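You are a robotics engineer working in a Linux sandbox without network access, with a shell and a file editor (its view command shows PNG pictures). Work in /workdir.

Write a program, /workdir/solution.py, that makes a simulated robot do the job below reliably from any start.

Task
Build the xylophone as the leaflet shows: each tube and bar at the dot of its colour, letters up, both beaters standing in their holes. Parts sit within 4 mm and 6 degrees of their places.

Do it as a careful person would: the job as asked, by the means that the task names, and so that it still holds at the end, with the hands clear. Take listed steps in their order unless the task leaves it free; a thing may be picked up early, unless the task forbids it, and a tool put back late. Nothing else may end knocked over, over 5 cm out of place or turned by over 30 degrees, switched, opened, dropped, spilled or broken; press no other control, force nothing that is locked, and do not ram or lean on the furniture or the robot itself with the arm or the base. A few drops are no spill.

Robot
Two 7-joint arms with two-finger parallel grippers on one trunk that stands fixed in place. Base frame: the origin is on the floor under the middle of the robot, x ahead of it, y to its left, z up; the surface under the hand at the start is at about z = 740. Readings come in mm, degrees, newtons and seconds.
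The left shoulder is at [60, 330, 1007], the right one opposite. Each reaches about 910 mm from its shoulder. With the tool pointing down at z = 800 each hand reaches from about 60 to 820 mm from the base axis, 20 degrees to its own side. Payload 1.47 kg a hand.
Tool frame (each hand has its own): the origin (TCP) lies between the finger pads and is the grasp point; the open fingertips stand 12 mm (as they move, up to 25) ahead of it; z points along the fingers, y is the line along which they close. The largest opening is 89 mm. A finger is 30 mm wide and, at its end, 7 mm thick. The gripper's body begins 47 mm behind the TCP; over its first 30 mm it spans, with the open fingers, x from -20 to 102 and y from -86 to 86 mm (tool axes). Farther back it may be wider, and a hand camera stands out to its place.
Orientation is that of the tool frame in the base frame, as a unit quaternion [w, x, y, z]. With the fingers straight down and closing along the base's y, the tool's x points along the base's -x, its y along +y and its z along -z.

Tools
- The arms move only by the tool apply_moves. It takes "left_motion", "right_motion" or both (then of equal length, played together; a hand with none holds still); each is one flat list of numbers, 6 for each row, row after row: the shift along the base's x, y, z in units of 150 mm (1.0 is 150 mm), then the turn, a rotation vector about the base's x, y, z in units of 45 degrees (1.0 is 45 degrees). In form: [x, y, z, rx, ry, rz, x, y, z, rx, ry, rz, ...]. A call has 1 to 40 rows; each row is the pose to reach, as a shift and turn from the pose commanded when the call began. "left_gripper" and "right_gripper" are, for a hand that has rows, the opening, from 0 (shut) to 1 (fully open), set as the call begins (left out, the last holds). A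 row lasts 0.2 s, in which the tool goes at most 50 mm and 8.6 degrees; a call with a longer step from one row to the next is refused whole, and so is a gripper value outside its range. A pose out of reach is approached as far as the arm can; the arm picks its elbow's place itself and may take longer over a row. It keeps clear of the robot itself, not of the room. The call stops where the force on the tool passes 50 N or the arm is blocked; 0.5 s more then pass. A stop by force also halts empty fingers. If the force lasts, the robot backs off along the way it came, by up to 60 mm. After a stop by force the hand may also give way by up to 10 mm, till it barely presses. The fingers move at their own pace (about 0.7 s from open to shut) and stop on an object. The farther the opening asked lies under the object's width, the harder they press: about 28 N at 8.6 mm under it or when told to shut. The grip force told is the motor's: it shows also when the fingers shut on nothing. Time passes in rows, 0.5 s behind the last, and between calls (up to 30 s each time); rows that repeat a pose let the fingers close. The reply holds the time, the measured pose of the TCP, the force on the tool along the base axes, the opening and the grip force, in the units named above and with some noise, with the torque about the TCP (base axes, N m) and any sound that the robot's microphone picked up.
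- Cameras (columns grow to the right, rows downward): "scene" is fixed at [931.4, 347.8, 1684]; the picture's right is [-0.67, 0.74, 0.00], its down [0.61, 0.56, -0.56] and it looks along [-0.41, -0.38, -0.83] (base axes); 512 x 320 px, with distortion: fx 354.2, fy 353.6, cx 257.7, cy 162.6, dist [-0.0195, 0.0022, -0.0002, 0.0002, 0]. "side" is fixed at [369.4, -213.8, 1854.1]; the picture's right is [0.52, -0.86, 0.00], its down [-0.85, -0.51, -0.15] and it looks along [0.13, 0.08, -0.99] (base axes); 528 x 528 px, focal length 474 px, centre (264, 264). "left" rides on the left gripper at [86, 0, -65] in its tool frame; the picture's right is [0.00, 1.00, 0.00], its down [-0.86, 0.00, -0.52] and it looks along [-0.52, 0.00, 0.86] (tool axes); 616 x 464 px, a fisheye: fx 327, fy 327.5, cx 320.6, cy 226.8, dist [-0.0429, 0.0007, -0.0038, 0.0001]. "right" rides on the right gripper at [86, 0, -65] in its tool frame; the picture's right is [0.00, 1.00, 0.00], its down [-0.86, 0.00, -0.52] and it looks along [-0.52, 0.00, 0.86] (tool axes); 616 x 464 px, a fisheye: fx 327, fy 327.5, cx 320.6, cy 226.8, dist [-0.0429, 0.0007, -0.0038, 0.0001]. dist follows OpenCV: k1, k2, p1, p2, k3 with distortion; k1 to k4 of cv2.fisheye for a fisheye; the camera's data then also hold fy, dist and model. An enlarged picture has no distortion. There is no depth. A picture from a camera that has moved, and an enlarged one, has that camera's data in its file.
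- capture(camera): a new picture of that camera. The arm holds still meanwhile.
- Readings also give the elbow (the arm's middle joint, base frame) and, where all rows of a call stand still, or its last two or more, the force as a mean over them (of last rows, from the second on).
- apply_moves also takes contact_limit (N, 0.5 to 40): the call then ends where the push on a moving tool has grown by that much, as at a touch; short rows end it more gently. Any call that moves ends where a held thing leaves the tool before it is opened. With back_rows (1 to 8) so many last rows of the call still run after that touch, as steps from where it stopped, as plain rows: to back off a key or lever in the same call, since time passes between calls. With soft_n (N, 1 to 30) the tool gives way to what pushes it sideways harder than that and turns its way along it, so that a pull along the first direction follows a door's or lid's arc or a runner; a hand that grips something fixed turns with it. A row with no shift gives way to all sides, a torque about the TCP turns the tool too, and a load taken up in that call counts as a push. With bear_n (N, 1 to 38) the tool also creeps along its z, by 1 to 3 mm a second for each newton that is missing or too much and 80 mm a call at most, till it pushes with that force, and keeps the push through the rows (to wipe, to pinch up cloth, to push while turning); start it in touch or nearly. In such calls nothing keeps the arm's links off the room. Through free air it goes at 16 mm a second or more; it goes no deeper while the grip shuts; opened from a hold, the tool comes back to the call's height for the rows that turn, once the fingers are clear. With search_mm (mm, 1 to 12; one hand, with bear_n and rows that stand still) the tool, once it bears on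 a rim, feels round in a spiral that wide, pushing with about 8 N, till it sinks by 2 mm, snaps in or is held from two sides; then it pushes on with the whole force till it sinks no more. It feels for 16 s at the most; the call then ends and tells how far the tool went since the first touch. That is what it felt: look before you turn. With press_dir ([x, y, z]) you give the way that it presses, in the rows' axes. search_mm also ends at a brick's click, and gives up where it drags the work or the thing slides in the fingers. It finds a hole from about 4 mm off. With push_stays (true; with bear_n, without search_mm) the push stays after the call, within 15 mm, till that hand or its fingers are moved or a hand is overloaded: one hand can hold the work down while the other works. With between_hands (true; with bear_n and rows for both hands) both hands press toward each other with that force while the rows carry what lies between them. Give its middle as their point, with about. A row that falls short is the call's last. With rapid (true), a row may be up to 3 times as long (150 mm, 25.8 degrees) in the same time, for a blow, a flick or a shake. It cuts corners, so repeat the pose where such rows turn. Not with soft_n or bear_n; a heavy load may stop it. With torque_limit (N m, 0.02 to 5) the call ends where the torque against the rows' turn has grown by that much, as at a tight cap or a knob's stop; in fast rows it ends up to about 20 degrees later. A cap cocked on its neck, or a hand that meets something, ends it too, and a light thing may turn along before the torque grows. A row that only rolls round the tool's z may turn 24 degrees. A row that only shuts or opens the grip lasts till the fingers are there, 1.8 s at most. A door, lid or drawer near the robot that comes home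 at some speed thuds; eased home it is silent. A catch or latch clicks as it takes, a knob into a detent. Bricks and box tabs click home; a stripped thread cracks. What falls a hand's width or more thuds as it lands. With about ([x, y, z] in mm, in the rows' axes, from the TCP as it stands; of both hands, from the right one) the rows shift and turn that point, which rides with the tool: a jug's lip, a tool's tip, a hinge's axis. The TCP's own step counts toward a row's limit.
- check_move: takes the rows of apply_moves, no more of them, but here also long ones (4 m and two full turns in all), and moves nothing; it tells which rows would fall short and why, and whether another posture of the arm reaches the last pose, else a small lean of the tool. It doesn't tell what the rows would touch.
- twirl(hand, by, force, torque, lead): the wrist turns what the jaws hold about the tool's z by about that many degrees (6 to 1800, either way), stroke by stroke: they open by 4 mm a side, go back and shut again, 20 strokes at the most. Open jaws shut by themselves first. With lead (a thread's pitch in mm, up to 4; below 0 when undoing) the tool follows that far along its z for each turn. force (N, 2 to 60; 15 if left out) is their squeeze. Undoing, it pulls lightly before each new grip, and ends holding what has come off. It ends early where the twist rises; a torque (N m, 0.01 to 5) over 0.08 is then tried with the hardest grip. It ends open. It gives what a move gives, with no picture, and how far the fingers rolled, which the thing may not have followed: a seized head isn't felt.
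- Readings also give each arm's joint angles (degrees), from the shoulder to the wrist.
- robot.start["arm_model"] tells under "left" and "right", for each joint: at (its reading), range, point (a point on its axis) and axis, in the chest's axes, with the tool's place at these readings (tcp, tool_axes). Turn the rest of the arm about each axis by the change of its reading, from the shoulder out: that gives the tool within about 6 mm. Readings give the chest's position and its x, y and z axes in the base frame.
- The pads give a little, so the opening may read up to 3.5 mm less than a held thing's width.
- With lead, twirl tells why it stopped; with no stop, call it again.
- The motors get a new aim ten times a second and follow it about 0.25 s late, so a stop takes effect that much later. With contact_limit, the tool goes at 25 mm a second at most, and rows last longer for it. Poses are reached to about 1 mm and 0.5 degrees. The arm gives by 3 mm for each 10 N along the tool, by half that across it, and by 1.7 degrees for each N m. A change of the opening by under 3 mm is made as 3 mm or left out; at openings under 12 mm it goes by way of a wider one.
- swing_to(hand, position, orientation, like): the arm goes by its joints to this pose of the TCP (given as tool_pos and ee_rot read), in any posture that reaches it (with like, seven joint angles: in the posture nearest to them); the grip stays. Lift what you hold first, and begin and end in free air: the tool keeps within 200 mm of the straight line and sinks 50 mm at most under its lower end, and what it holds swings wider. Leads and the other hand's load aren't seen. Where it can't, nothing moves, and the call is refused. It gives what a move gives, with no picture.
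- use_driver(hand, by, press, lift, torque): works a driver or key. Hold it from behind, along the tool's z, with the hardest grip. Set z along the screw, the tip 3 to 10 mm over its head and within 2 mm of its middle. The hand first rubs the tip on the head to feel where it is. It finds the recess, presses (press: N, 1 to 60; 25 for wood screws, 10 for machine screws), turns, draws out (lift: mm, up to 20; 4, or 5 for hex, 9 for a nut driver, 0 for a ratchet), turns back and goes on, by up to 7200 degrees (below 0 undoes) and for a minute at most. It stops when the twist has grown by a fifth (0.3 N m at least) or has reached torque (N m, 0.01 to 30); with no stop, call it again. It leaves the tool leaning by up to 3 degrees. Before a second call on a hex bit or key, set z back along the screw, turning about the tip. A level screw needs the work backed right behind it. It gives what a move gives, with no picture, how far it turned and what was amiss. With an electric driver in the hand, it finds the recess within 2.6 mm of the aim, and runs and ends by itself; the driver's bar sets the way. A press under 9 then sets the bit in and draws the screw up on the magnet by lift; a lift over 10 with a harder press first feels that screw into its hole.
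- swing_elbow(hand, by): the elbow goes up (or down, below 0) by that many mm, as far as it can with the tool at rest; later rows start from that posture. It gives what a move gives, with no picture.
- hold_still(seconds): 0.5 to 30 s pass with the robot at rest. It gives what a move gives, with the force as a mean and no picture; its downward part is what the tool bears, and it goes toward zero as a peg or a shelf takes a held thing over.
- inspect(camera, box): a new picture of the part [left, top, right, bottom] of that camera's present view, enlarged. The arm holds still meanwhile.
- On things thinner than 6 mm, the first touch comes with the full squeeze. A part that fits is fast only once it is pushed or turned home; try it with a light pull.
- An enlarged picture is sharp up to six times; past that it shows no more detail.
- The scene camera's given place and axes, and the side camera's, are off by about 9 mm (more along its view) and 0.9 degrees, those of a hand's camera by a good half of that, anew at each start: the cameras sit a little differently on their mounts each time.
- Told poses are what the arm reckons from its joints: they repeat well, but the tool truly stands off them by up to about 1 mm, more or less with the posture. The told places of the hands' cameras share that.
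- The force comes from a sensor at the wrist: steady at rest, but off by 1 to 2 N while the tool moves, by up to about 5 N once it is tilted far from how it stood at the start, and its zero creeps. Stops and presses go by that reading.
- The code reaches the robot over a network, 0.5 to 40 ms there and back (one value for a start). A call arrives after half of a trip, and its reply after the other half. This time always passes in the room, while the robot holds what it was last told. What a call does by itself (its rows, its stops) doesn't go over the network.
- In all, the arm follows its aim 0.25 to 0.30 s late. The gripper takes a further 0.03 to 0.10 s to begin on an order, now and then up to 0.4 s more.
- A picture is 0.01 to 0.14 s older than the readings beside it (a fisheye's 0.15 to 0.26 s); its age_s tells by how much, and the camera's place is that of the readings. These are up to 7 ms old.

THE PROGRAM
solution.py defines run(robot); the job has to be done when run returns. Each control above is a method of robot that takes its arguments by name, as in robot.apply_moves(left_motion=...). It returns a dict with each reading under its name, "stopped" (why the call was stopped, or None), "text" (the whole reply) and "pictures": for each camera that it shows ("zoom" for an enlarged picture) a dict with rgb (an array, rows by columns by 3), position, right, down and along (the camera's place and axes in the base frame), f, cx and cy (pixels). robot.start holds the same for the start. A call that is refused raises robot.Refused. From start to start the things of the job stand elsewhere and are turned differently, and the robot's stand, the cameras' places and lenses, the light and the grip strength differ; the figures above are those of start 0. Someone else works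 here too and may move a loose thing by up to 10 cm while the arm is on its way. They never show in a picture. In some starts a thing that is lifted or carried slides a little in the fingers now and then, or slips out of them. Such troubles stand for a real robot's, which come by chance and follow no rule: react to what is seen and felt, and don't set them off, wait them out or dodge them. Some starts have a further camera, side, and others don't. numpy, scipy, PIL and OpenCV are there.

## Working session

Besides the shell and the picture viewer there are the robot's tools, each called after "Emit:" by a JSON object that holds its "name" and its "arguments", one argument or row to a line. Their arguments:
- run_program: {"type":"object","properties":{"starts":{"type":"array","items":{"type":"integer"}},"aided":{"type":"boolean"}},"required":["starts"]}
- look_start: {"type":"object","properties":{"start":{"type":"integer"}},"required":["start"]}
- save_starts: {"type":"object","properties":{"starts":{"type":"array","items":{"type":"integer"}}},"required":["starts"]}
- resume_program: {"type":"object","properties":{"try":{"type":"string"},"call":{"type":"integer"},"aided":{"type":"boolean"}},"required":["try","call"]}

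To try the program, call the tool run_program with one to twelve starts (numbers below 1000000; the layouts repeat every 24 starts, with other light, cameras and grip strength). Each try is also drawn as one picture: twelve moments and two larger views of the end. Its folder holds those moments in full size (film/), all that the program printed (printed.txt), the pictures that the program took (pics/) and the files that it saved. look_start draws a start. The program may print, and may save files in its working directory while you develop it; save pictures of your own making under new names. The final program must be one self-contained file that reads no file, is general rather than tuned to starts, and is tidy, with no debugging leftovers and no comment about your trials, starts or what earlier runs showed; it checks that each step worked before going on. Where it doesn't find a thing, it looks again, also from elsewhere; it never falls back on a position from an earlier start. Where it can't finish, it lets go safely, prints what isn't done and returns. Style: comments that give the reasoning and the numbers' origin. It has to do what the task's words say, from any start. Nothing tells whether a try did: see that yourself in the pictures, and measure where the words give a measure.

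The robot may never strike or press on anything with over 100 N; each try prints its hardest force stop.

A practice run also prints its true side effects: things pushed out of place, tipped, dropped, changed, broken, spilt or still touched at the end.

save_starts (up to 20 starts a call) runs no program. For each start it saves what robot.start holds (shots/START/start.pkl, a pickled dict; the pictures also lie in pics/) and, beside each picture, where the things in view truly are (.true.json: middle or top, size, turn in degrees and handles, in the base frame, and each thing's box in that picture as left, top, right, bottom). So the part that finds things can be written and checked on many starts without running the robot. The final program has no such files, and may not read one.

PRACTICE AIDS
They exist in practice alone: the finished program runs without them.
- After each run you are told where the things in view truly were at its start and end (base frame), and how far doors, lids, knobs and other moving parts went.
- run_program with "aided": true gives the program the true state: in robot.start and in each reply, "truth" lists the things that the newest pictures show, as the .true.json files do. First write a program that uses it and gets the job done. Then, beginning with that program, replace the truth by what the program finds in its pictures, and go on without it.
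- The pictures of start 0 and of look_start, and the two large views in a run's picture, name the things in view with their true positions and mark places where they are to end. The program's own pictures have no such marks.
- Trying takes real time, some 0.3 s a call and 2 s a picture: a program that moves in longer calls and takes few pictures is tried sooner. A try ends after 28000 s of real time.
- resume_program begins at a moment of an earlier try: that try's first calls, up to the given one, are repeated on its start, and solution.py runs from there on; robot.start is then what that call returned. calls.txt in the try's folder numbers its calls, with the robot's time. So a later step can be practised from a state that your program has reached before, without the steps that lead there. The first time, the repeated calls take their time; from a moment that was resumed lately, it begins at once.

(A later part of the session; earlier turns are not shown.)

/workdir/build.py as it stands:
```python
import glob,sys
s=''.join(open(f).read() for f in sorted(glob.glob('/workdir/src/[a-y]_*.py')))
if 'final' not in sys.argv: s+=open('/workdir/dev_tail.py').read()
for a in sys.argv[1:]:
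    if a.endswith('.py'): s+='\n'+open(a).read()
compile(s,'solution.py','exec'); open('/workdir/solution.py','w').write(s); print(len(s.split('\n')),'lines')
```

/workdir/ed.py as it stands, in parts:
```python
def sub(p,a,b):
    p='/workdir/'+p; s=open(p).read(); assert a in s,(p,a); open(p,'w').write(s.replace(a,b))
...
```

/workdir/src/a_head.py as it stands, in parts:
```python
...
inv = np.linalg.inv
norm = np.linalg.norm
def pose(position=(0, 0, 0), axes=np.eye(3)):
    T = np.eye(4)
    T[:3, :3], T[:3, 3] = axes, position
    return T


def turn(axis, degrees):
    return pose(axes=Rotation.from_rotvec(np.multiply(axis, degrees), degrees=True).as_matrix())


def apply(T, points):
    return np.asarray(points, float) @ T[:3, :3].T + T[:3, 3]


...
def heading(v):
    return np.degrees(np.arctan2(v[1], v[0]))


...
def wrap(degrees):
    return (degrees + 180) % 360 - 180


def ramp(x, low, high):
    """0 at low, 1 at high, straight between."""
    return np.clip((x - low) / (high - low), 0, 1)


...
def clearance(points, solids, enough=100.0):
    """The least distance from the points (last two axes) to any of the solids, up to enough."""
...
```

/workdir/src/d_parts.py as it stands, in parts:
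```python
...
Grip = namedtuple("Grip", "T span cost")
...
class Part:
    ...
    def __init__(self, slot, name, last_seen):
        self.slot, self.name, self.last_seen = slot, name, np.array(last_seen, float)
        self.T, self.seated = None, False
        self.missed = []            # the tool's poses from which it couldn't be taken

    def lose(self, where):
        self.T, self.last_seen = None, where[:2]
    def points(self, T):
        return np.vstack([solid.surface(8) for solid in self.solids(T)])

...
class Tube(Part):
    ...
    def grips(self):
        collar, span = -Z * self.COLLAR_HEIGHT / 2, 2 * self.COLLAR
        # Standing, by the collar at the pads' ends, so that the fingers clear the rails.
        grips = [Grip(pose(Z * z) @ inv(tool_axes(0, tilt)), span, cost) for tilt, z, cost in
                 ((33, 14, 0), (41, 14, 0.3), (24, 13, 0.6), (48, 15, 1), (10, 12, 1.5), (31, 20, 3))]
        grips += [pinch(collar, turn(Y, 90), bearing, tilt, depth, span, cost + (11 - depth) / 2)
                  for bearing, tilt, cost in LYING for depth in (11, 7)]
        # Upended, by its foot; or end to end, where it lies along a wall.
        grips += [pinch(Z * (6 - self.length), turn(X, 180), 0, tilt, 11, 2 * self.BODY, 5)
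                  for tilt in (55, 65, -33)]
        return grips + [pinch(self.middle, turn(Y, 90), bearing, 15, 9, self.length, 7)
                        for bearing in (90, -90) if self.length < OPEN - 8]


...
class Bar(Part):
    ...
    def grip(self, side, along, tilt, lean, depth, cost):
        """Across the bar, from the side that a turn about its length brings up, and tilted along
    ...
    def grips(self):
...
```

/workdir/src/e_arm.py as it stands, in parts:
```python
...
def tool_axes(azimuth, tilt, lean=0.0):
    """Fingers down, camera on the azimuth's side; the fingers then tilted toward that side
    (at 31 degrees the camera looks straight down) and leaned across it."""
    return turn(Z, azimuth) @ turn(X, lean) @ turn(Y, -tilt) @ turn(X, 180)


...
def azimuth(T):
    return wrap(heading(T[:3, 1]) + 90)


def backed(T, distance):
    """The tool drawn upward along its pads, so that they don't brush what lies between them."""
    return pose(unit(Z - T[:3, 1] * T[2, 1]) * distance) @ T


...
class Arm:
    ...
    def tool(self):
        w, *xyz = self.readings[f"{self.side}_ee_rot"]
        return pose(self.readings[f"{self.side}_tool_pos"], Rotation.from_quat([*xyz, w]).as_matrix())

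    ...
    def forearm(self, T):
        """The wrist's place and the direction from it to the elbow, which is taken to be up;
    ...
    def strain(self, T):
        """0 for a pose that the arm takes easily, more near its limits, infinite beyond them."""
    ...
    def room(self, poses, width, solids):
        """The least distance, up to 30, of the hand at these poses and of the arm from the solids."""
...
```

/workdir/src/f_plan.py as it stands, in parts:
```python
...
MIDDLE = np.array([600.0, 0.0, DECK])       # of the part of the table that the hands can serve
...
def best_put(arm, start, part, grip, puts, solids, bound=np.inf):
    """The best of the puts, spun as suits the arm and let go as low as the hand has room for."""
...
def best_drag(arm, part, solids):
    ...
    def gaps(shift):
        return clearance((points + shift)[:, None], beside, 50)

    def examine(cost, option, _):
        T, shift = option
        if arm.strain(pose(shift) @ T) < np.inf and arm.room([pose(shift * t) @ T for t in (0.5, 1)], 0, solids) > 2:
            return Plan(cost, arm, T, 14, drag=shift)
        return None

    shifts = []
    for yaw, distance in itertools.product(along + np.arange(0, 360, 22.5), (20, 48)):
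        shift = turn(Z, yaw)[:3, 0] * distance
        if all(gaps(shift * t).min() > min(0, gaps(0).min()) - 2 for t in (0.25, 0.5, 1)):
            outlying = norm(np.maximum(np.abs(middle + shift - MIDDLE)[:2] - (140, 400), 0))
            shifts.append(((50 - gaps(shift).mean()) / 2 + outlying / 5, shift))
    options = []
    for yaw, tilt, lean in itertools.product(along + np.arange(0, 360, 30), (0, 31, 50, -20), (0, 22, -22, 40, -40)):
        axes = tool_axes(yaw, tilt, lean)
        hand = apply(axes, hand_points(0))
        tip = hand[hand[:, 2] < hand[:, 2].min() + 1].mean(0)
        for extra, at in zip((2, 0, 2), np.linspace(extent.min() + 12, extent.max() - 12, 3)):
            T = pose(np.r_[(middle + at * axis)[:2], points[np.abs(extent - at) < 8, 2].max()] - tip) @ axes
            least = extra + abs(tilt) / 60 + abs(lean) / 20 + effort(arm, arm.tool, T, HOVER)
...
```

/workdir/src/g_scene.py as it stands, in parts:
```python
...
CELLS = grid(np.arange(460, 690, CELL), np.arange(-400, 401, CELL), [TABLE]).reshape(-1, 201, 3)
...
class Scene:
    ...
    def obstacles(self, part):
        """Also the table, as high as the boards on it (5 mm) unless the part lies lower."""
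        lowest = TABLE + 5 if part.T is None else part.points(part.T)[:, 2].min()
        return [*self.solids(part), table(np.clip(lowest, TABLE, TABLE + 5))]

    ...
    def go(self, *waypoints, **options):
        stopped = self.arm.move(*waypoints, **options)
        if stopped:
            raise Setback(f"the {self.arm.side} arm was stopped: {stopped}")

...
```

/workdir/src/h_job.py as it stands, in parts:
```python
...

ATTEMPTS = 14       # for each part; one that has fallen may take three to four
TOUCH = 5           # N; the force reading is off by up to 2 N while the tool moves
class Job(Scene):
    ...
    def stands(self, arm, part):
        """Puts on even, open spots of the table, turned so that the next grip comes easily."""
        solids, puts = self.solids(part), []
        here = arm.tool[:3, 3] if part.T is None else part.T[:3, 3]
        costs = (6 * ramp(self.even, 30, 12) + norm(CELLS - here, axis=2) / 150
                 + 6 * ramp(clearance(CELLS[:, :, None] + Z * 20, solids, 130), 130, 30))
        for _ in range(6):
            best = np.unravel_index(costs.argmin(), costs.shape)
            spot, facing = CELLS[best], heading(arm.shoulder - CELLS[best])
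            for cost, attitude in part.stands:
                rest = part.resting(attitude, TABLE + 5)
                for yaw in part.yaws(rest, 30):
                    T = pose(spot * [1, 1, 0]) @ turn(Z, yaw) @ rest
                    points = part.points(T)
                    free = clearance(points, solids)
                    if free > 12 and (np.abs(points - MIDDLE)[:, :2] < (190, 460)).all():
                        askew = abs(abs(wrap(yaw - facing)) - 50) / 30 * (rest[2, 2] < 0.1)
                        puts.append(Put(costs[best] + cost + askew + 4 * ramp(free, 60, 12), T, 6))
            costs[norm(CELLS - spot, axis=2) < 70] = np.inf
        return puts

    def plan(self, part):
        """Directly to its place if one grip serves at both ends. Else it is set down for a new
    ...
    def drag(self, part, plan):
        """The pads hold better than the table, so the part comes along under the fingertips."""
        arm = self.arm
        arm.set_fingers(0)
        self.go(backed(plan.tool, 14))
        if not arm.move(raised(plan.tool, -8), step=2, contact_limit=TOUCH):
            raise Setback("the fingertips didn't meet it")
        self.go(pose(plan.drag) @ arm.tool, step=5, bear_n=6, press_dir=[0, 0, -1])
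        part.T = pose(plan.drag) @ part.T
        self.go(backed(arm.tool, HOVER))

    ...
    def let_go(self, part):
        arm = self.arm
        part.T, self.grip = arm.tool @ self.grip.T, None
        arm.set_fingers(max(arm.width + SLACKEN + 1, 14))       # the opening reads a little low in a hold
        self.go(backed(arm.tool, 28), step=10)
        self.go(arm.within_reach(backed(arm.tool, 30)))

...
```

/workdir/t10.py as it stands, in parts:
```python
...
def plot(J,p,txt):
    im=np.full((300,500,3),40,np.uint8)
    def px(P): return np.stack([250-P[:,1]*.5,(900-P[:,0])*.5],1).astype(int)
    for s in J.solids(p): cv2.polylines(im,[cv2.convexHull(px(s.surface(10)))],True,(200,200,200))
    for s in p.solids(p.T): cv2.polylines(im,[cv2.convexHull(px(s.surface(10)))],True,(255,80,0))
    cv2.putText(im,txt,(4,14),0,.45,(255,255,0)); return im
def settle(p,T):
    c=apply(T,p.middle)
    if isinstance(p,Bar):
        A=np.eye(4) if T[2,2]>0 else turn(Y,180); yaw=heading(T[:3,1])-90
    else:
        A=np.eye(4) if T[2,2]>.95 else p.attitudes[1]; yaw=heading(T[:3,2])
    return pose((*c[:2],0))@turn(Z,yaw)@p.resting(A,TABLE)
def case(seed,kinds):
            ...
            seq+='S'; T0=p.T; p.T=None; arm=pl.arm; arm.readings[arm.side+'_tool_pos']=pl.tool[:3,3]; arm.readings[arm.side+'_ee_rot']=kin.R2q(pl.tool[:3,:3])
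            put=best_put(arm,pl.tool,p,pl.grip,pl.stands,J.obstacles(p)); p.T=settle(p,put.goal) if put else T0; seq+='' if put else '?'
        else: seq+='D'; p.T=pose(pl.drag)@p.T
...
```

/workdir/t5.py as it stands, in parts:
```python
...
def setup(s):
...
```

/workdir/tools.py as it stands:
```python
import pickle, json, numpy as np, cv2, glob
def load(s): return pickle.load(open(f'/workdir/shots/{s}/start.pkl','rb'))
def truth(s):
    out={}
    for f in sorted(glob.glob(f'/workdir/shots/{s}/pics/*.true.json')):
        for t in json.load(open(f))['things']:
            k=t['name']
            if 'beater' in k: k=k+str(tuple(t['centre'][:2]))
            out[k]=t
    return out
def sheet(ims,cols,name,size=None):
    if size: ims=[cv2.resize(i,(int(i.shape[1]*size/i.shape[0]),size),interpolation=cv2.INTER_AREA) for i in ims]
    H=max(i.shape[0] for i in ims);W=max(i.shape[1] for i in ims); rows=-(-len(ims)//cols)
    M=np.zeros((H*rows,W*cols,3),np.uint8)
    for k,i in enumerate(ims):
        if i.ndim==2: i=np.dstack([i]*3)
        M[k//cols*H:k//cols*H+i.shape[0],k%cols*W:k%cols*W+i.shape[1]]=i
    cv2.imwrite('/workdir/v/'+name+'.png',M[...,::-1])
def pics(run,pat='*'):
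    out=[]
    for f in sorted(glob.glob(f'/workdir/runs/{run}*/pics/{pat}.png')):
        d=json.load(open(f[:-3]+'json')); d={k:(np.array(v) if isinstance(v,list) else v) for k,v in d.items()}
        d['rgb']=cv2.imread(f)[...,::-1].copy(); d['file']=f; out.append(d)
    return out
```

```bash
cd /workdir && export OMP_NUM_THREADS=1 && cat ed.py && python3 - <<'E'
from ed import *
sub('h_job','''        for _ in range(6):
            best =''','''        for spot in part.stood:
            costs += 6 * (norm(CELLS - spot, axis=2) < 70)
        for _ in range(6):
            best =''')
sub('h_job','ramp(free, 60, 12), T, 6))','ramp(free, 60, 12), T, 12))')
sub('h_job','''contact_limit=TOUCH)
        self.let_go(part)
''','''contact_limit=TOUCH)
        self.let_go(part)
        part.stood.append(apply(part.T, part.middle))
''')
sub('d_parts','''        self.missed = []            # the tool's poses from which it couldn't be taken
''','''        self.missed = []            # the tool's poses from which it couldn't be taken
        self.stood = []             # where it was set down; if that didn't help, it won't again
''')
E
sed -i "s/p.T=settle(p,put.goal) if put else T0;/p.T=settle(p,put.goal) if put else T0; p.stood.append(apply(p.T,p.middle));/" t10.py
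cat > t12.py <<'E'
from t10 import *
def runcase(seed,kinds):
    s,J,p=case(seed,kinds); seq=''
    for _ in range(9):
        try: pl=J.plan(p)
        except Setback: seq+='!'; break
        if pl.grip and not pl.stands: seq+='P'; break
        if pl.grip:
            seq+='S'; T0=p.T; p.T=None; arm=pl.arm; arm.readings[arm.side+'_tool_pos']=pl.tool[:3,3]; arm.readings[arm.side+'_ee_rot']=kin.R2q(pl.tool[:3,:3])
            put=best_put(arm,pl.tool,p,pl.grip,pl.stands,J.obstacles(p)); p.T=settle(p,put.goal) if put else T0; p.stood.append(apply(p.T,p.middle))
        else: seq+='D'; p.T=pose(pl.drag)@p.T
        seq+=str(apply(p.T,p.middle)[:2].round().astype(int).tolist())
    print(seed,p.name,seq,flush=True)
for a in sys.argv[1:]: runcase(int(a),'t' if int(a)<2000 else 'bbm')
E
python3 build.py; (python3 t12.py 1004 1034 1054 1063 1086 1096 > o1.txt &) ; python3 t12.py 2010 2063 2098 2110 2114; sleep 5; cat o1.txt
```

```text
def sub(p,a,b):
    p='/workdir/'+p; s=open(p).read(); assert a in s,(p,a); open(p,'w').write(s.replace(a,b))
def between(p,a,b,new):
    p='/workdir/'+p; s=open(p).read(); i=s.index(a); j=s.index(b,i) if b else len(s); open(p,'w').write(s[:i]+new+s[j:])
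1853 lines
2010 beater 2 D[709, 188]D[717, 169]D[716, 189]D[724, 171]D[716, 189]D[724, 171]D[716, 189]D[724, 171]D[716, 189]Traceback (most recent call last):
  File "<stdin>", line 2, in <module>
  File "/workdir/ed.py", line 2, in sub
    p='/workdir/'+p; s=open(p).read(); assert a in s,(p,a); open(p,'w').write(s.replace(a,b))
                       ~~~~^^^
FileNotFoundError: [Errno 2] No such file or directory: '/workdir/h_job'
Traceback (most recent call last):
  File "/workdir/t12.py", line 14, in <module>
    for a in sys.argv[1:]: runcase(int(a),'t' if int(a)<2000 else 'bbm')
                           ~~~~~~~^^^^^^^^^^^^^^^^^^^^^^^^^^^^^^^^^^^^^^
  File "/workdir/t12.py", line 10, in runcase
    put=best_put(arm,pl.tool,p,pl.grip,pl.stands,J.obstacles(p)); p.T=settle(p,put.goal) if put else T0; p.stood.append(apply(p.T,p.middle))
                                                                                                         ^^^^^^^
AttributeError: 'Tube' object has no attribute 'stood'
Traceback (most recent call last):
  File "/workdir/t12.py", line 14, in <module>
    for a in sys.argv[1:]: runcase(int(a),'t' if int(a)<2000 else 'bbm')
                           ~~~~~~~^^^^^^^^^^^^^^^^^^^^^^^^^^^^^^^^^^^^^^
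  File "/workdir/t12.py", line 10, in runcase
    put=best_put(arm,pl.tool,p,pl.grip,pl.stands,J.obstacles(p)); p.T=settle(p,put.goal) if put else T0; p.stood.append(apply(p.T,p.middle))
                                                                                                         ^^^^^^^
AttributeError: 'Bar' object has no attribute 'stood'
```

```bash
cd /workdir && export OMP_NUM_THREADS=1 && cat > ed.py <<'E'
def _p(p): return '/workdir/'+p if '.' in p else f'/workdir/src/{p}.py'
def sub(p,a,b):
    p=_p(p); s=open(p).read(); assert s.count(a)==1,(p,a,s.count(a)); open(p,'w').write(s.replace(a,b))
def between(p,a,b,new):
    p=_p(p); s=open(p).read(); i=s.index(a); j=s.index(b,i) if b else len(s); open(p,'w').write(s[:i]+new+s[j:])
E
python3 - <<'E'
from ed import *
sub('h_job','''        for _ in range(6):
            best =''','''        for spot in part.stood:
            costs += 6 * (norm(CELLS - spot, axis=2) < 70)
        for _ in range(6):
            best =''')
sub('h_job','ramp(free, 60, 12), T, 6))','ramp(free, 60, 12), T, 12))')
sub('h_job','''contact_limit=TOUCH)
        self.let_go(part)
''','''contact_limit=TOUCH)
        self.let_go(part)
        part.stood.append(apply(part.T, part.middle))
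''')
sub('d_parts','''        self.missed = []            # the tool's poses from which it couldn't be taken
''','''        self.missed = []            # the tool's poses from which it couldn't be taken
        self.stood = []             # where it was set down; if that didn't help, it won't again
''')
E
python3 build.py; (python3 t12.py 1004 1034 1054 1063 1086 1096 > o1.txt 2>&1 &) ; python3 t12.py 2063 2098 2110 2114; sleep 5; cat o1.txt
```

```text
1857 lines
2063 purple bar D[735, -141]D[719, -153]S[688, -224]S[624, -252]S[676, -300]S[612, -328]P
2098 beater 2 D[751, 128]D[755, 108]D[751, 128]D[755, 108]D[751, 128]D[755, 108]D[751, 128]D[755, 108]D[751, 128]
2110 red bar D[632, -179]D[652, -178]D[632, -179]D[652, -178]D[632, -179]D[652, -178]D[632, -179]D[652, -178]D[632, -179]
2114 beater 1 D[748, 84]D[738, 101]D[728, 118]D[738, 101]D[728, 118]D[738, 101]D[728, 118]D[738, 101]D[728, 118]
1004 red tube D[604, 137]S[624, 132]S[560, 400]P
1034 purple tube D[684, 175]S[536, 256]P
1054 red tube D[685, 186]D[723, 157]D[733, 140]D[744, 123]D[733, 140]D[744, 123]D[733, 140]D[744, 123]D[733, 140]
1063 purple tube S[460, 8]P
1086 purple tube D[596, 128]S[496, 208]P
1096 purple tube S[540, 228]P
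```

```bash
cd /workdir && export OMP_NUM_THREADS=1 && cat > t11.py <<'E'
from t10 import *
s,J,p=case(2063,'bbm')
gd=lambda T:f"az{azimuth(T):.0f} tilt{np.degrees(np.arctan2(T[2,0],-T[2,2])):.0f} lean{np.degrees(np.arcsin(T[2,1])):.0f}"
for _ in range(7):
    pl=J.plan(p)
    if pl.grip and not pl.stands: print('P');break
    if pl.grip:
        T0=p.T; p.T=None; arm=pl.arm; arm.readings[arm.side+'_tool_pos']=pl.tool[:3,3]; arm.readings[arm.side+'_ee_rot']=kin.R2q(pl.tool[:3,:3])
        put=best_put(arm,pl.tool,p,pl.grip,pl.stands,J.obstacles(p)); p.T=settle(p,put.goal); p.stood.append(apply(p.T,p.middle))
        print('S',arm.side,round(pl.cost,1),round(pl.grip.cost,1),gd(pl.tool),'->',round(put.cost,1),gd(put.goal@inv(pl.grip.T)),put.goal[:3,2].round(2),p.T[:3,3].round(),round(heading(p.T[:3,1])))
        G=[g for g in p.grips() if g.cost<4 and (inv(g.T)[2,2]>0)]
        for g in G[:3]:
            for spin in (0,180):
                T=p.T@turn(Z,spin)@inv(g.T); print('     ',gd(T),round(arm.strain(T),1),round(arm.room([T],g.span,J.obstacles(p)),1),np.round(arm.forearm(T)[2:]))
    else: p.T=pose(pl.drag)@p.T; print('D')
E
python3 t11.py
```

```text
D
D
S right 33.8 4.6 az15 tilt5 lean0 -> 26.3 az-30 tilt5 lean0 [-0. -0. -1.] [ 688. -224.  740.] -30
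      az-119 tilt-58 lean-90 inf -151.0 [-62. -28.]
      az20 tilt-99 lean-90 inf -49.0 [25. 10.]
      az-30 tilt56 lean0 0.4 -35.2 [-16.  43.]
      az150 tilt56 lean0 inf 3.0 [ 48. -22.]
      az-30 tilt48 lean0 0.5 -19.1 [-10.  37.]
      az150 tilt48 lean0 inf 3.0 [ 55. -20.]
S right 31.8 4.6 az-30 tilt5 lean0 -> 26.1 az-30 tilt5 lean0 [-0. -0. -1.] [ 624. -252.  740.] -30
      az-119 tilt-58 lean-90 inf -151.0 [-56. -33.]
      az20 tilt-99 lean-90 inf -57.2 [26. 10.]
      az-30 tilt56 lean0 0.5 -5.8 [-22.  44.]
      az150 tilt56 lean0 inf 3.0 [ 49. -20.]
      az-30 tilt48 lean0 0.9 -9.4 [-16.  37.]
      az150 tilt48 lean0 inf 3.0 [ 55. -19.]
S right 31.6 4.6 az-30 tilt5 lean0 -> 26.2 az-30 tilt5 lean0 [-0. -0. -1.] [ 676. -300.  740.] -30
      az-119 tilt-58 lean-90 inf -151.0 [-51. -39.]
      az20 tilt-99 lean-90 inf -49.0 [26. 14.]
      az-30 tilt56 lean0 1.8 0.9 [-27.  37.]
      az150 tilt56 lean0 inf 3.0 [ 49. -18.]
      az-30 tilt48 lean0 2.0 2.0 [-19.  32.]
      az150 tilt48 lean0 inf 3.0 [ 55. -16.]
S right 24.7 3.5 az-30 tilt48 lean0 -> 17.1 az-90 tilt-70 lean0 [0.   0.88 0.47] [ 612. -328.  754.] 90
      az22 tilt99 lean90 inf -151.0 [-42. -48.]
      az-158 tilt99 lean90 inf -49.0 [26. 17.]
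      az-90 tilt-124 lean-0 inf -298.3 [ -3. -46.]
      az90 tilt-124 lean-0 inf -298.3 [-3. 46.]
      az-90 tilt-132 lean-0 inf -320.3 [ -8. -41.]
      az90 tilt-132 lean-0 inf -320.3 [-8. 41.]
P
```

```bash
cd /workdir && export OMP_NUM_THREADS=1 && python3 - <<'E'
from ed import *
sub('h_job','''        self.go(pose(plan.drag) @ arm.tool, step=5, bear_n=6, press_dir=[0, 0, -1])
''','''        part.stood.append(apply(part.T, part.middle))
        self.go(pose(plan.drag) @ arm.tool, step=5, bear_n=6, press_dir=[0, 0, -1])
''')
sub('d_parts',"# where it was set down; if that didn't help, it won't again","# where it has been and couldn't be taken to its place from")
sub('f_plan','''(20, 48)):
        shift = turn(Z, yaw)[:3, 0] * distance
        if all(gaps(shift * t).min() > min(0, gaps(0).min()) - 2 for t in (0.25, 0.5, 1)):
            outlying = norm(np.maximum(np.abs(middle + shift - MIDDLE)[:2] - (140, 400), 0))
            shifts.append(((50 - gaps(shift).mean()) / 2 + outlying / 5, shift))''','''(20, 48, 90)):
        shift = turn(Z, yaw)[:3, 0] * distance
        if all(gaps(shift * t).min() > min(0, gaps(0).min()) - 2 for t in np.linspace(0.2, 1, 5)):
            outlying = norm(np.maximum(np.abs(middle + shift - MIDDLE)[:2] - (140, 400), 0))
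            again = sum(norm(middle + shift - spot) < 30 for spot in part.stood)
            shifts.append(((50 - gaps(shift).mean()) / 2 + outlying / 5 + distance / 20 + 10 * again, shift))''')
sub('f_plan',"for t in (0.5, 1)], 0, solids)","for t in (0.3, 0.6, 1)], 0, solids)")
sub('h_job','abs(abs(wrap(yaw - facing)) - 50)','abs(abs(wrap(yaw - facing)) - ASKEW)')
sub('h_job','ATTEMPTS = 14 ','ASKEW = 50\nATTEMPTS = 14 ')
sub('t12.py',"else: seq+='D'; p.T","else: seq+='D'; p.stood.append(apply(p.T,p.middle)); p.T")
sub('t10.py',"else: seq+='D'; p.T","else: seq+='D'; p.stood.append(apply(p.T,p.middle)); p.T")
E
cat lib.py | head -20
cat > t13.py <<'E'
from t10 import *
import solution_mod as M
E
python3 build.py; (python3 t12.py 1054 2010 > o1.txt 2>&1 &) ; python3 t12.py 2098 2110 2114; sleep 5; cat o1.txt
```

```text
import glob as _g
for _f in sorted(_g.glob('/workdir/src/[a-y]_*.py')): exec(compile(open(_f).read(),_f,'exec'))
from tools import *
import time
def toolpose(st,h):
    q=st[h+'_ee_rot']; return pose(st[h+'_tool_pos'],Rotation.from_quat([*q[1:],q[0]]).as_matrix())
def mkview(l,mount,white):
    T=toolpose(l['st'],l['cam']); return View(l['pic'],mount,white,finger_solids(T,l['st'][l['cam']+'_width'])+body_solids(T)[:1])
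def draw(view,items,scale=1,crop=None):
    im=cv2.resize((np.clip(view.rgb,0,1)*255).astype(np.uint8),None,fx=scale,fy=scale,interpolation=cv2.INTER_CUBIC)
    for P,c in items:
        for u in view.project(P): cv2.circle(im,tuple(np.round(((u+.5)*scale-.5)*8).astype(int)),6,c,-1,cv2.LINE_AA,3)
    return im
def fitpts(f):
    if not f.count: return []
    P=apply(f.T,f.points); ok=(abs(f.misfit(f.T))<1.2)&(f.clear>.3)
    return [(P[ok],(0,255,255)),(P[~ok],(255,0,255))]
1860 lines
2098 beater 2 D[751, 128]D[755, 108]D[751, 128]D[762, 112]D[751, 128]D[762, 112]D[751, 128]D[762, 112]D[751, 128]
2110 red bar D[632, -179]D[652, -178]D[659, -159]S[460, -28]S[460, 304]P
2114 beater 1 D[748, 84]D[738, 101]D[728, 118]D[738, 101]D[728, 118]D[717, 135]D[707, 152]D[634, 205]S[548, 252]
1054 red tube D[619, 203]D[530, 190]S[460, -24]P
2010 beater 2 D[709, 188]D[717, 169]D[716, 189]D[724, 171]D[716, 189]D[724, 171]D[724, 191]D[724, 171]D[724, 191]
```

```bash
cd /workdir && export OMP_NUM_THREADS=1 && cat > t13.py <<'E'
from t10 import *
import lib
kind=sys.argv[1]; seed=3000; t0=time.time(); tot={a:[] for a in (35,50,70,90)}
def seqof(J,p):
    seq=''
    for _ in range(7):
        try: pl=J.plan(p)
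        except Setback: return seq+'!'
        if pl.grip and not pl.stands: return seq+'P'
        if pl.grip:
            seq+='S'; T0=p.T; p.T=None; arm=pl.arm; arm.readings[arm.side+'_tool_pos']=pl.tool[:3,3]; arm.readings[arm.side+'_ee_rot']=kin.R2q(pl.tool[:3,:3])
            put=best_put(arm,pl.tool,p,pl.grip,pl.stands,J.obstacles(p)); p.T=settle(p,put.goal) if put else T0; p.stood.append(apply(p.T,p.middle))
        else: seq+='D'; p.stood.append(apply(p.T,p.middle)); p.T=pose(pl.drag)@p.T
    return seq
while time.time()-t0<float(sys.argv[2]):
    seed+=1; c=case(seed,kind)
    if not c or (kind=='b' and c[2].T[2,2]>-.5): continue
    for a in tot:
        lib.ASKEW=a; s,J,p=case(seed,kind); q=seqof(J,p); tot[a].append(q)
        if 'S' not in q:
            tot[a].pop(); break
for a in tot: print(kind,a,np.mean([q.count('S') for q in tot[a]]).round(2),dict(collections.Counter(q.replace('D','') for q in tot[a])))
E
(python3 t13.py b 480 > o1.txt 2>&1 &) ; python3 t13.py t 200; python3 t13.py m 280; sleep 30; cat o1.txt
```

```text
t 35 1.05 {'SP': 18, 'SSP': 1}
t 50 1.05 {'SP': 18, 'SSP': 1}
t 70 1.05 {'SP': 18, 'SSP': 1}
t 90 1.11 {'SP': 17, 'SSP': 2}
m 35 1.0 {'SP': 28}
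m 50 1.0 {'SP': 28}
m 70 1.0 {'SP': 28}
m 90 1.0 {'SP': 28}
b 35 1.31 {'S': 1, 'SP': 35, 'SSP': 9, 'SSSP': 3}
b 50 1.33 {'S': 1, 'SP': 35, 'SSP': 9, 'SSSP': 2, 'SSSSP': 1}
b 70 1.29 {'S': 1, 'SP': 35, 'SSP': 10, 'SSSP': 2}
b 90 1.27 {'S': 1, 'SP': 35, 'SSP': 11, 'SSSP': 1}
```

```bash
cd /workdir && export OMP_NUM_THREADS=1 && python3 - <<'E'
from ed import *
sub('h_job','ASKEW)','70)')
sub('h_job','ASKEW = 50\n','')
E
python3 build.py; (python3 t5.py $(seq 0 11) > o1.txt 2>&1 &); python3 t5.py $(seq 12 23) > o2.txt 2>&1; sleep 10; cat o1.txt o2.txt | sed 's/ \([0-3]\)\.[0-9][lr]:t[0-9]*\b/ ./g'
```

```text
1859 lines
0 . . . . . . 4.8r:t31 5.3r:t31 4.3r:t16 4.3r:t31l6 . . . . 5.4
1 . . . . . . . 5.9r:t26l-4 4.2r:t31 4.9r:t16 4.6r:t31 6.4r:t31l6 . . 6.0
2 . . . . . . . 9.3r:t0l-11 . 4.9r:t31 6.3r:t31 9.0r:t31l11 . . 6.7
3 . . . . . . . . 4.2r:t31 4.6r:t31 5.1r:t31 7.9r:t16l-6 . . 7.2
4 . . . . . . 5.4r:t31l6 4.0r:t31 . . . . . . 5.1
5 . . . . . 4.2l:t33 . 4.3r:t31 . . . . . . 4.5
6 . . . . . . . 5.1r:t16 5.9r:t16 4.2r:t16 . . . . 4.5
7 . . . . . . . . . . . . . . 3.9
8 . . . . . . . 4.5r:t16 4.8r:t16 4.5r:t16 4.4r:t16 4.4r:t16 . . 5.3
9 . . . . . . . 4.4r:t31 4.0r:t31 4.3r:t31 4.1r:t31 4.0r:t31 . . 4.8
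10 . . . . . . . S25.7r:t28l43 4.6r:t16 4.4r:t16 4.0r:t16 . . . 4.2
11 . . . . . . . 6.3r:t31l6 . 4.3r:t31 7.0r:t31l6 11.3r:t31l16 . . 6.8
12 . . . . . 4.5l:t33 9.8r:t31l20 8.9r:t16l16 4.4r:t31l6 4.4r:t31l6 . 4.8r:t16l6 . . 6.5
13 . . . . . . 12.6r:t31l16 9.7r:t31l16 4.6r:t31l6 4.9r:t31l6 4.4r:t31 4.5r:t31l6 . . 5.6
14 . . . . . 4.3l:t33 . 11.4r:t16l-16 . . . 5.5r:t44 . . 4.9
15 . . . . . . . 8.5r:t0l11 4.1r:t16 4.5r:t16l6 4.5r:t16 4.8r:t16l6 . . 5.0
16 . . . . . . 4.3r:t31l6 4.8r:t31 . 4.1r:t31 . . . . 5.6
17 . . . . . . . . . . . . . . 4.0
18 . . . . . . . 6.9r:t31l6 4.5r:t31 4.4r:t16 . . . . 4.5
19 . . . . . 4.5l:t33 . 6.8r:t16l-11 4.6r:t31 . 4.2r:t31 4.2r:t31 . . 4.9
20 . . . . . . . 8.4r:t0l11 4.8r:t16 4.4r:t16 . 4.4r:t16 . . 5.0
21 . . . . . DRAG22.3l:t-20l40 . 5.4r:t16 4.4r:t31 4.2r:t31 . . . . 5.8
22 . . . . . . 6.4r:t31 5.3r:t16 4.6r:t16 4.2r:t16 4.4r:t16 4.7r:t16 . . 5.4
23 . . . . . 4.1l:t24 10.2r:t44l16 9.4r:t16l16 4.1r:t31 . . 4.1r:t31l6 . . 5.1
```

```bash
cd /workdir && export OMP_NUM_THREADS=1 && cat > t11.py <<'E'
from t10 import *
J=setup(21)
for p in J.parts[:5]: p.T=J.frame.T@p.place; p.seated=True
p=J.parts[5]; print(p.T[:3,3], J.frame.T[:3,3], heading(J.frame.T[:3,0]), apply(inv(J.frame.T),p.T[:3,3]))
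solids=J.obstacles(p)
for arm in (J.left,J.right):
  for g in p.grips()[:6]:
    r=[]
    for spin in p.spins:
        T=p.T@turn(Z,spin)@inv(g.T)
        if arm.strain(T)<np.inf: r.append((round(arm.room([backed(T,d) for d in (0,18,40,80)],41,solids),1),round(azimuth(T))))
    print(arm.side,g.cost,sorted(r)[-3:])
sheet([plot(J,p,'21')],1,'a')
E
python3 t11.py; ls shots/21/pics
```

```text
[718. 188. 783.] [571. -19. 838.] 75.0 [237.99304567 -88.41555413 -55.        ]
left 0 [(np.float64(-4.9), -75), (np.float64(-4.3), -60), (np.float64(-4.1), 75)]
left 0.3 [(np.float64(-6.6), -60), (np.float64(-6.1), -75), (np.float64(-5.6), -90)]
left 0.6 [(np.float64(-3.4), -90), (np.float64(-3.4), -60), (np.float64(-0.9), -75)]
left 1 [(np.float64(-6.0), -60), (np.float64(-4.1), -90), (np.float64(-3.0), -75)]
left 1.5 [(np.float64(-4.8), 105), (np.float64(-3.9), 120), (np.float64(-3.4), -90)]
left 3 [(np.float64(-4.0), -90), (np.float64(-4.0), -75), (np.float64(-2.5), 60)]
right 0 [(np.float64(-10.2), 30), (np.float64(-8.2), 45)]
right 0.3 [(np.float64(-25.4), 30), (np.float64(-15.5), 60), (np.float64(-12.6), 15)]
right 0.6 []
right 1 [(np.float64(-24.6), 75), (np.float64(-23.2), 15), (np.float64(-12.3), 0)]
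right 1.5 []
right 3 [(np.float64(-7.2), 30), (np.float64(-5.2), 45)]
000_left.json
000_left.png
000_left.true.json
000_right.json
000_right.png
000_right.true.json
000_scene.json
000_scene.png
000_scene.true.json
000_side.json
000_side.png
000_side.true.json
```

View /workdir/v/a.png

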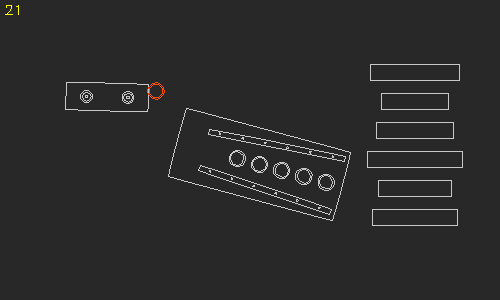

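```bash
cd /workdir && python3 - <<'E'
import json,cv2
t=json.load(open('shots/21/pics/000_side.true.json'))
t=t if isinstance(t,list) else t.get('things',t)
for x in t:
    if any(k in x['name'] for k in ('purple res','beater','block','stand','leaf')): print({k:v for k,v in x.items()})
a=cv2.imread('shots/21/pics/000_scene.png'); b=cv2.imread('shots/21/pics/000_side.png')
for x in t:
    if 'purple res' in x['name']: bx=x['box']
cx,cy=(bx[0]+bx[2])//2,(bx[1]+bx[3])//2
cv2.imwrite('v/a.png',cv2.resize(b[int(cy)-50:int(cy)+50,int(cx)-70:int(cx)+70],None,fx=5,fy=5,interpolation=cv2.INTER_CUBIC))
E
```

```text
{'name': 'purple resonator', 'centre': [718.0, 188.0, 761.0], 'size': [33.0, 33.0, 43.0], 'yaw': -5.0, 'tilt': 0, 'foot_top_z': [740.0, 783.0], 'box': [132, 229, 149, 247]}
{'name': 'xylophone beater', 'centre': [707.0, 327.0, 838.0], 'size': [24.0, 24.0, 185.0], 'yaw': -90.0, 'tilt': 2, 'foot_top_z': [745.0, 930.0], 'box': [68, 254, 98, 279]}
{'name': 'xylophone beater', 'centre': [705.0, 244.0, 838.0], 'size': [24.0, 24.0, 185.0], 'yaw': -90.0, 'tilt': 0, 'foot_top_z': [745.0, 930.0], 'box': [102, 229, 126, 257]}
```

View /workdir/v/a.png

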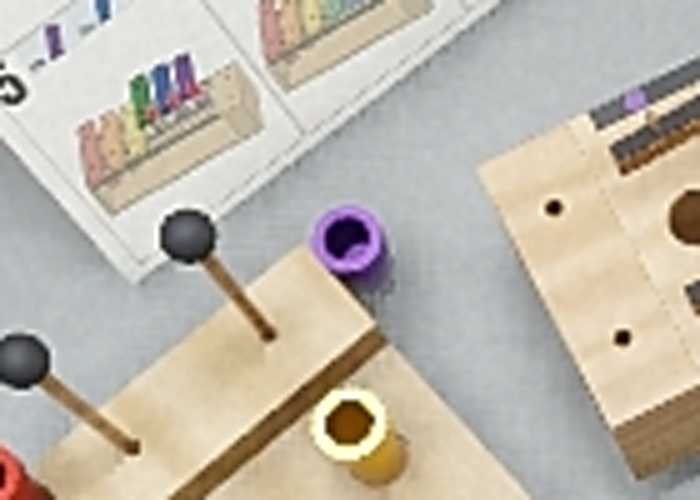

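```bash
cd /workdir && export OMP_NUM_THREADS=1 && python3 - <<'E'
from ed import *
sub('d_parts','''        grips = [Grip(pose(Z * z) @ inv(tool_axes(0, tilt)), span, cost) for tilt, z, cost in
                 ((33, 14, 0), (41, 14, 0.3), (24, 13, 0.6), (48, 15, 1), (10, 12, 1.5), (31, 20, 3))]
''','''        # Next to a wall it goes off the pads' middle, so that they don't stand out beyond it.
        grips = [Grip(pose((x, 0, z + x * np.tan(np.radians(tilt)))) @ inv(tool_axes(0, tilt)), span,
                      cost + abs(x) / 2) for x in (0, 5, -5) for tilt, z, cost in
                 ((33, 14, 0), (41, 14, 0.3), (24, 13, 0.6), (48, 15, 1), (10, 12, 1.5), (31, 20, 3),
                  (0, 14, 3), (-15, 14, 4))]
''')
E
cat > t14.py <<'E'
from t10 import *
seed=int(sys.argv[1]); t0=time.time(); res=[]; ims=[]
while time.time()-t0<float(sys.argv[2]):
    seed+=1; rng=np.random.default_rng(seed); J=setup(int(rng.integers(24))); k=int(rng.integers(6))
    for p in J.parts[:k]: p.T=J.frame.T@p.place; p.seated=True
    p=J.parts[k]; T0=p.T
    if T0 is None: continue
    for _ in range(3000):
        p.T=pose(rng.uniform(-130,130,3)*[1,1,0])@T0; c=clearance(p.points(p.T),J.solids(p))
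        if -1<c<25 and 390<p.T[0,3]<740: break
    else: continue
    try: pl=J.plan(p); r='D' if not pl.grip else 'S' if pl.stands else 'P'
    except Setback: r='!'
    res.append(r)
    if r in 'D!' and len(ims)<9: ims.append(plot(J,p,f'{seed} {p.name} {r} {c:.0f}'))
print(collections.Counter(res))
if ims: sheet(ims,3,'a')
E
python3 t5.py 21; python3 t14.py 0 120
```

```text
21 2.5l:t33 2.6l:t33 3.1l:t24 2.7l:t33 2.8l:t33 8.1l:t0 2.9r:t16 5.4r:t16 4.4r:t31 4.2r:t31 3.7r:t31 3.7r:t31 0.1l:t15 0.1l:t15 5.4
Counter({'P': 225})
```

```bash
cd /workdir && python3 build.py && cp -r src src_ctx4
```

```text
1862 lines
```

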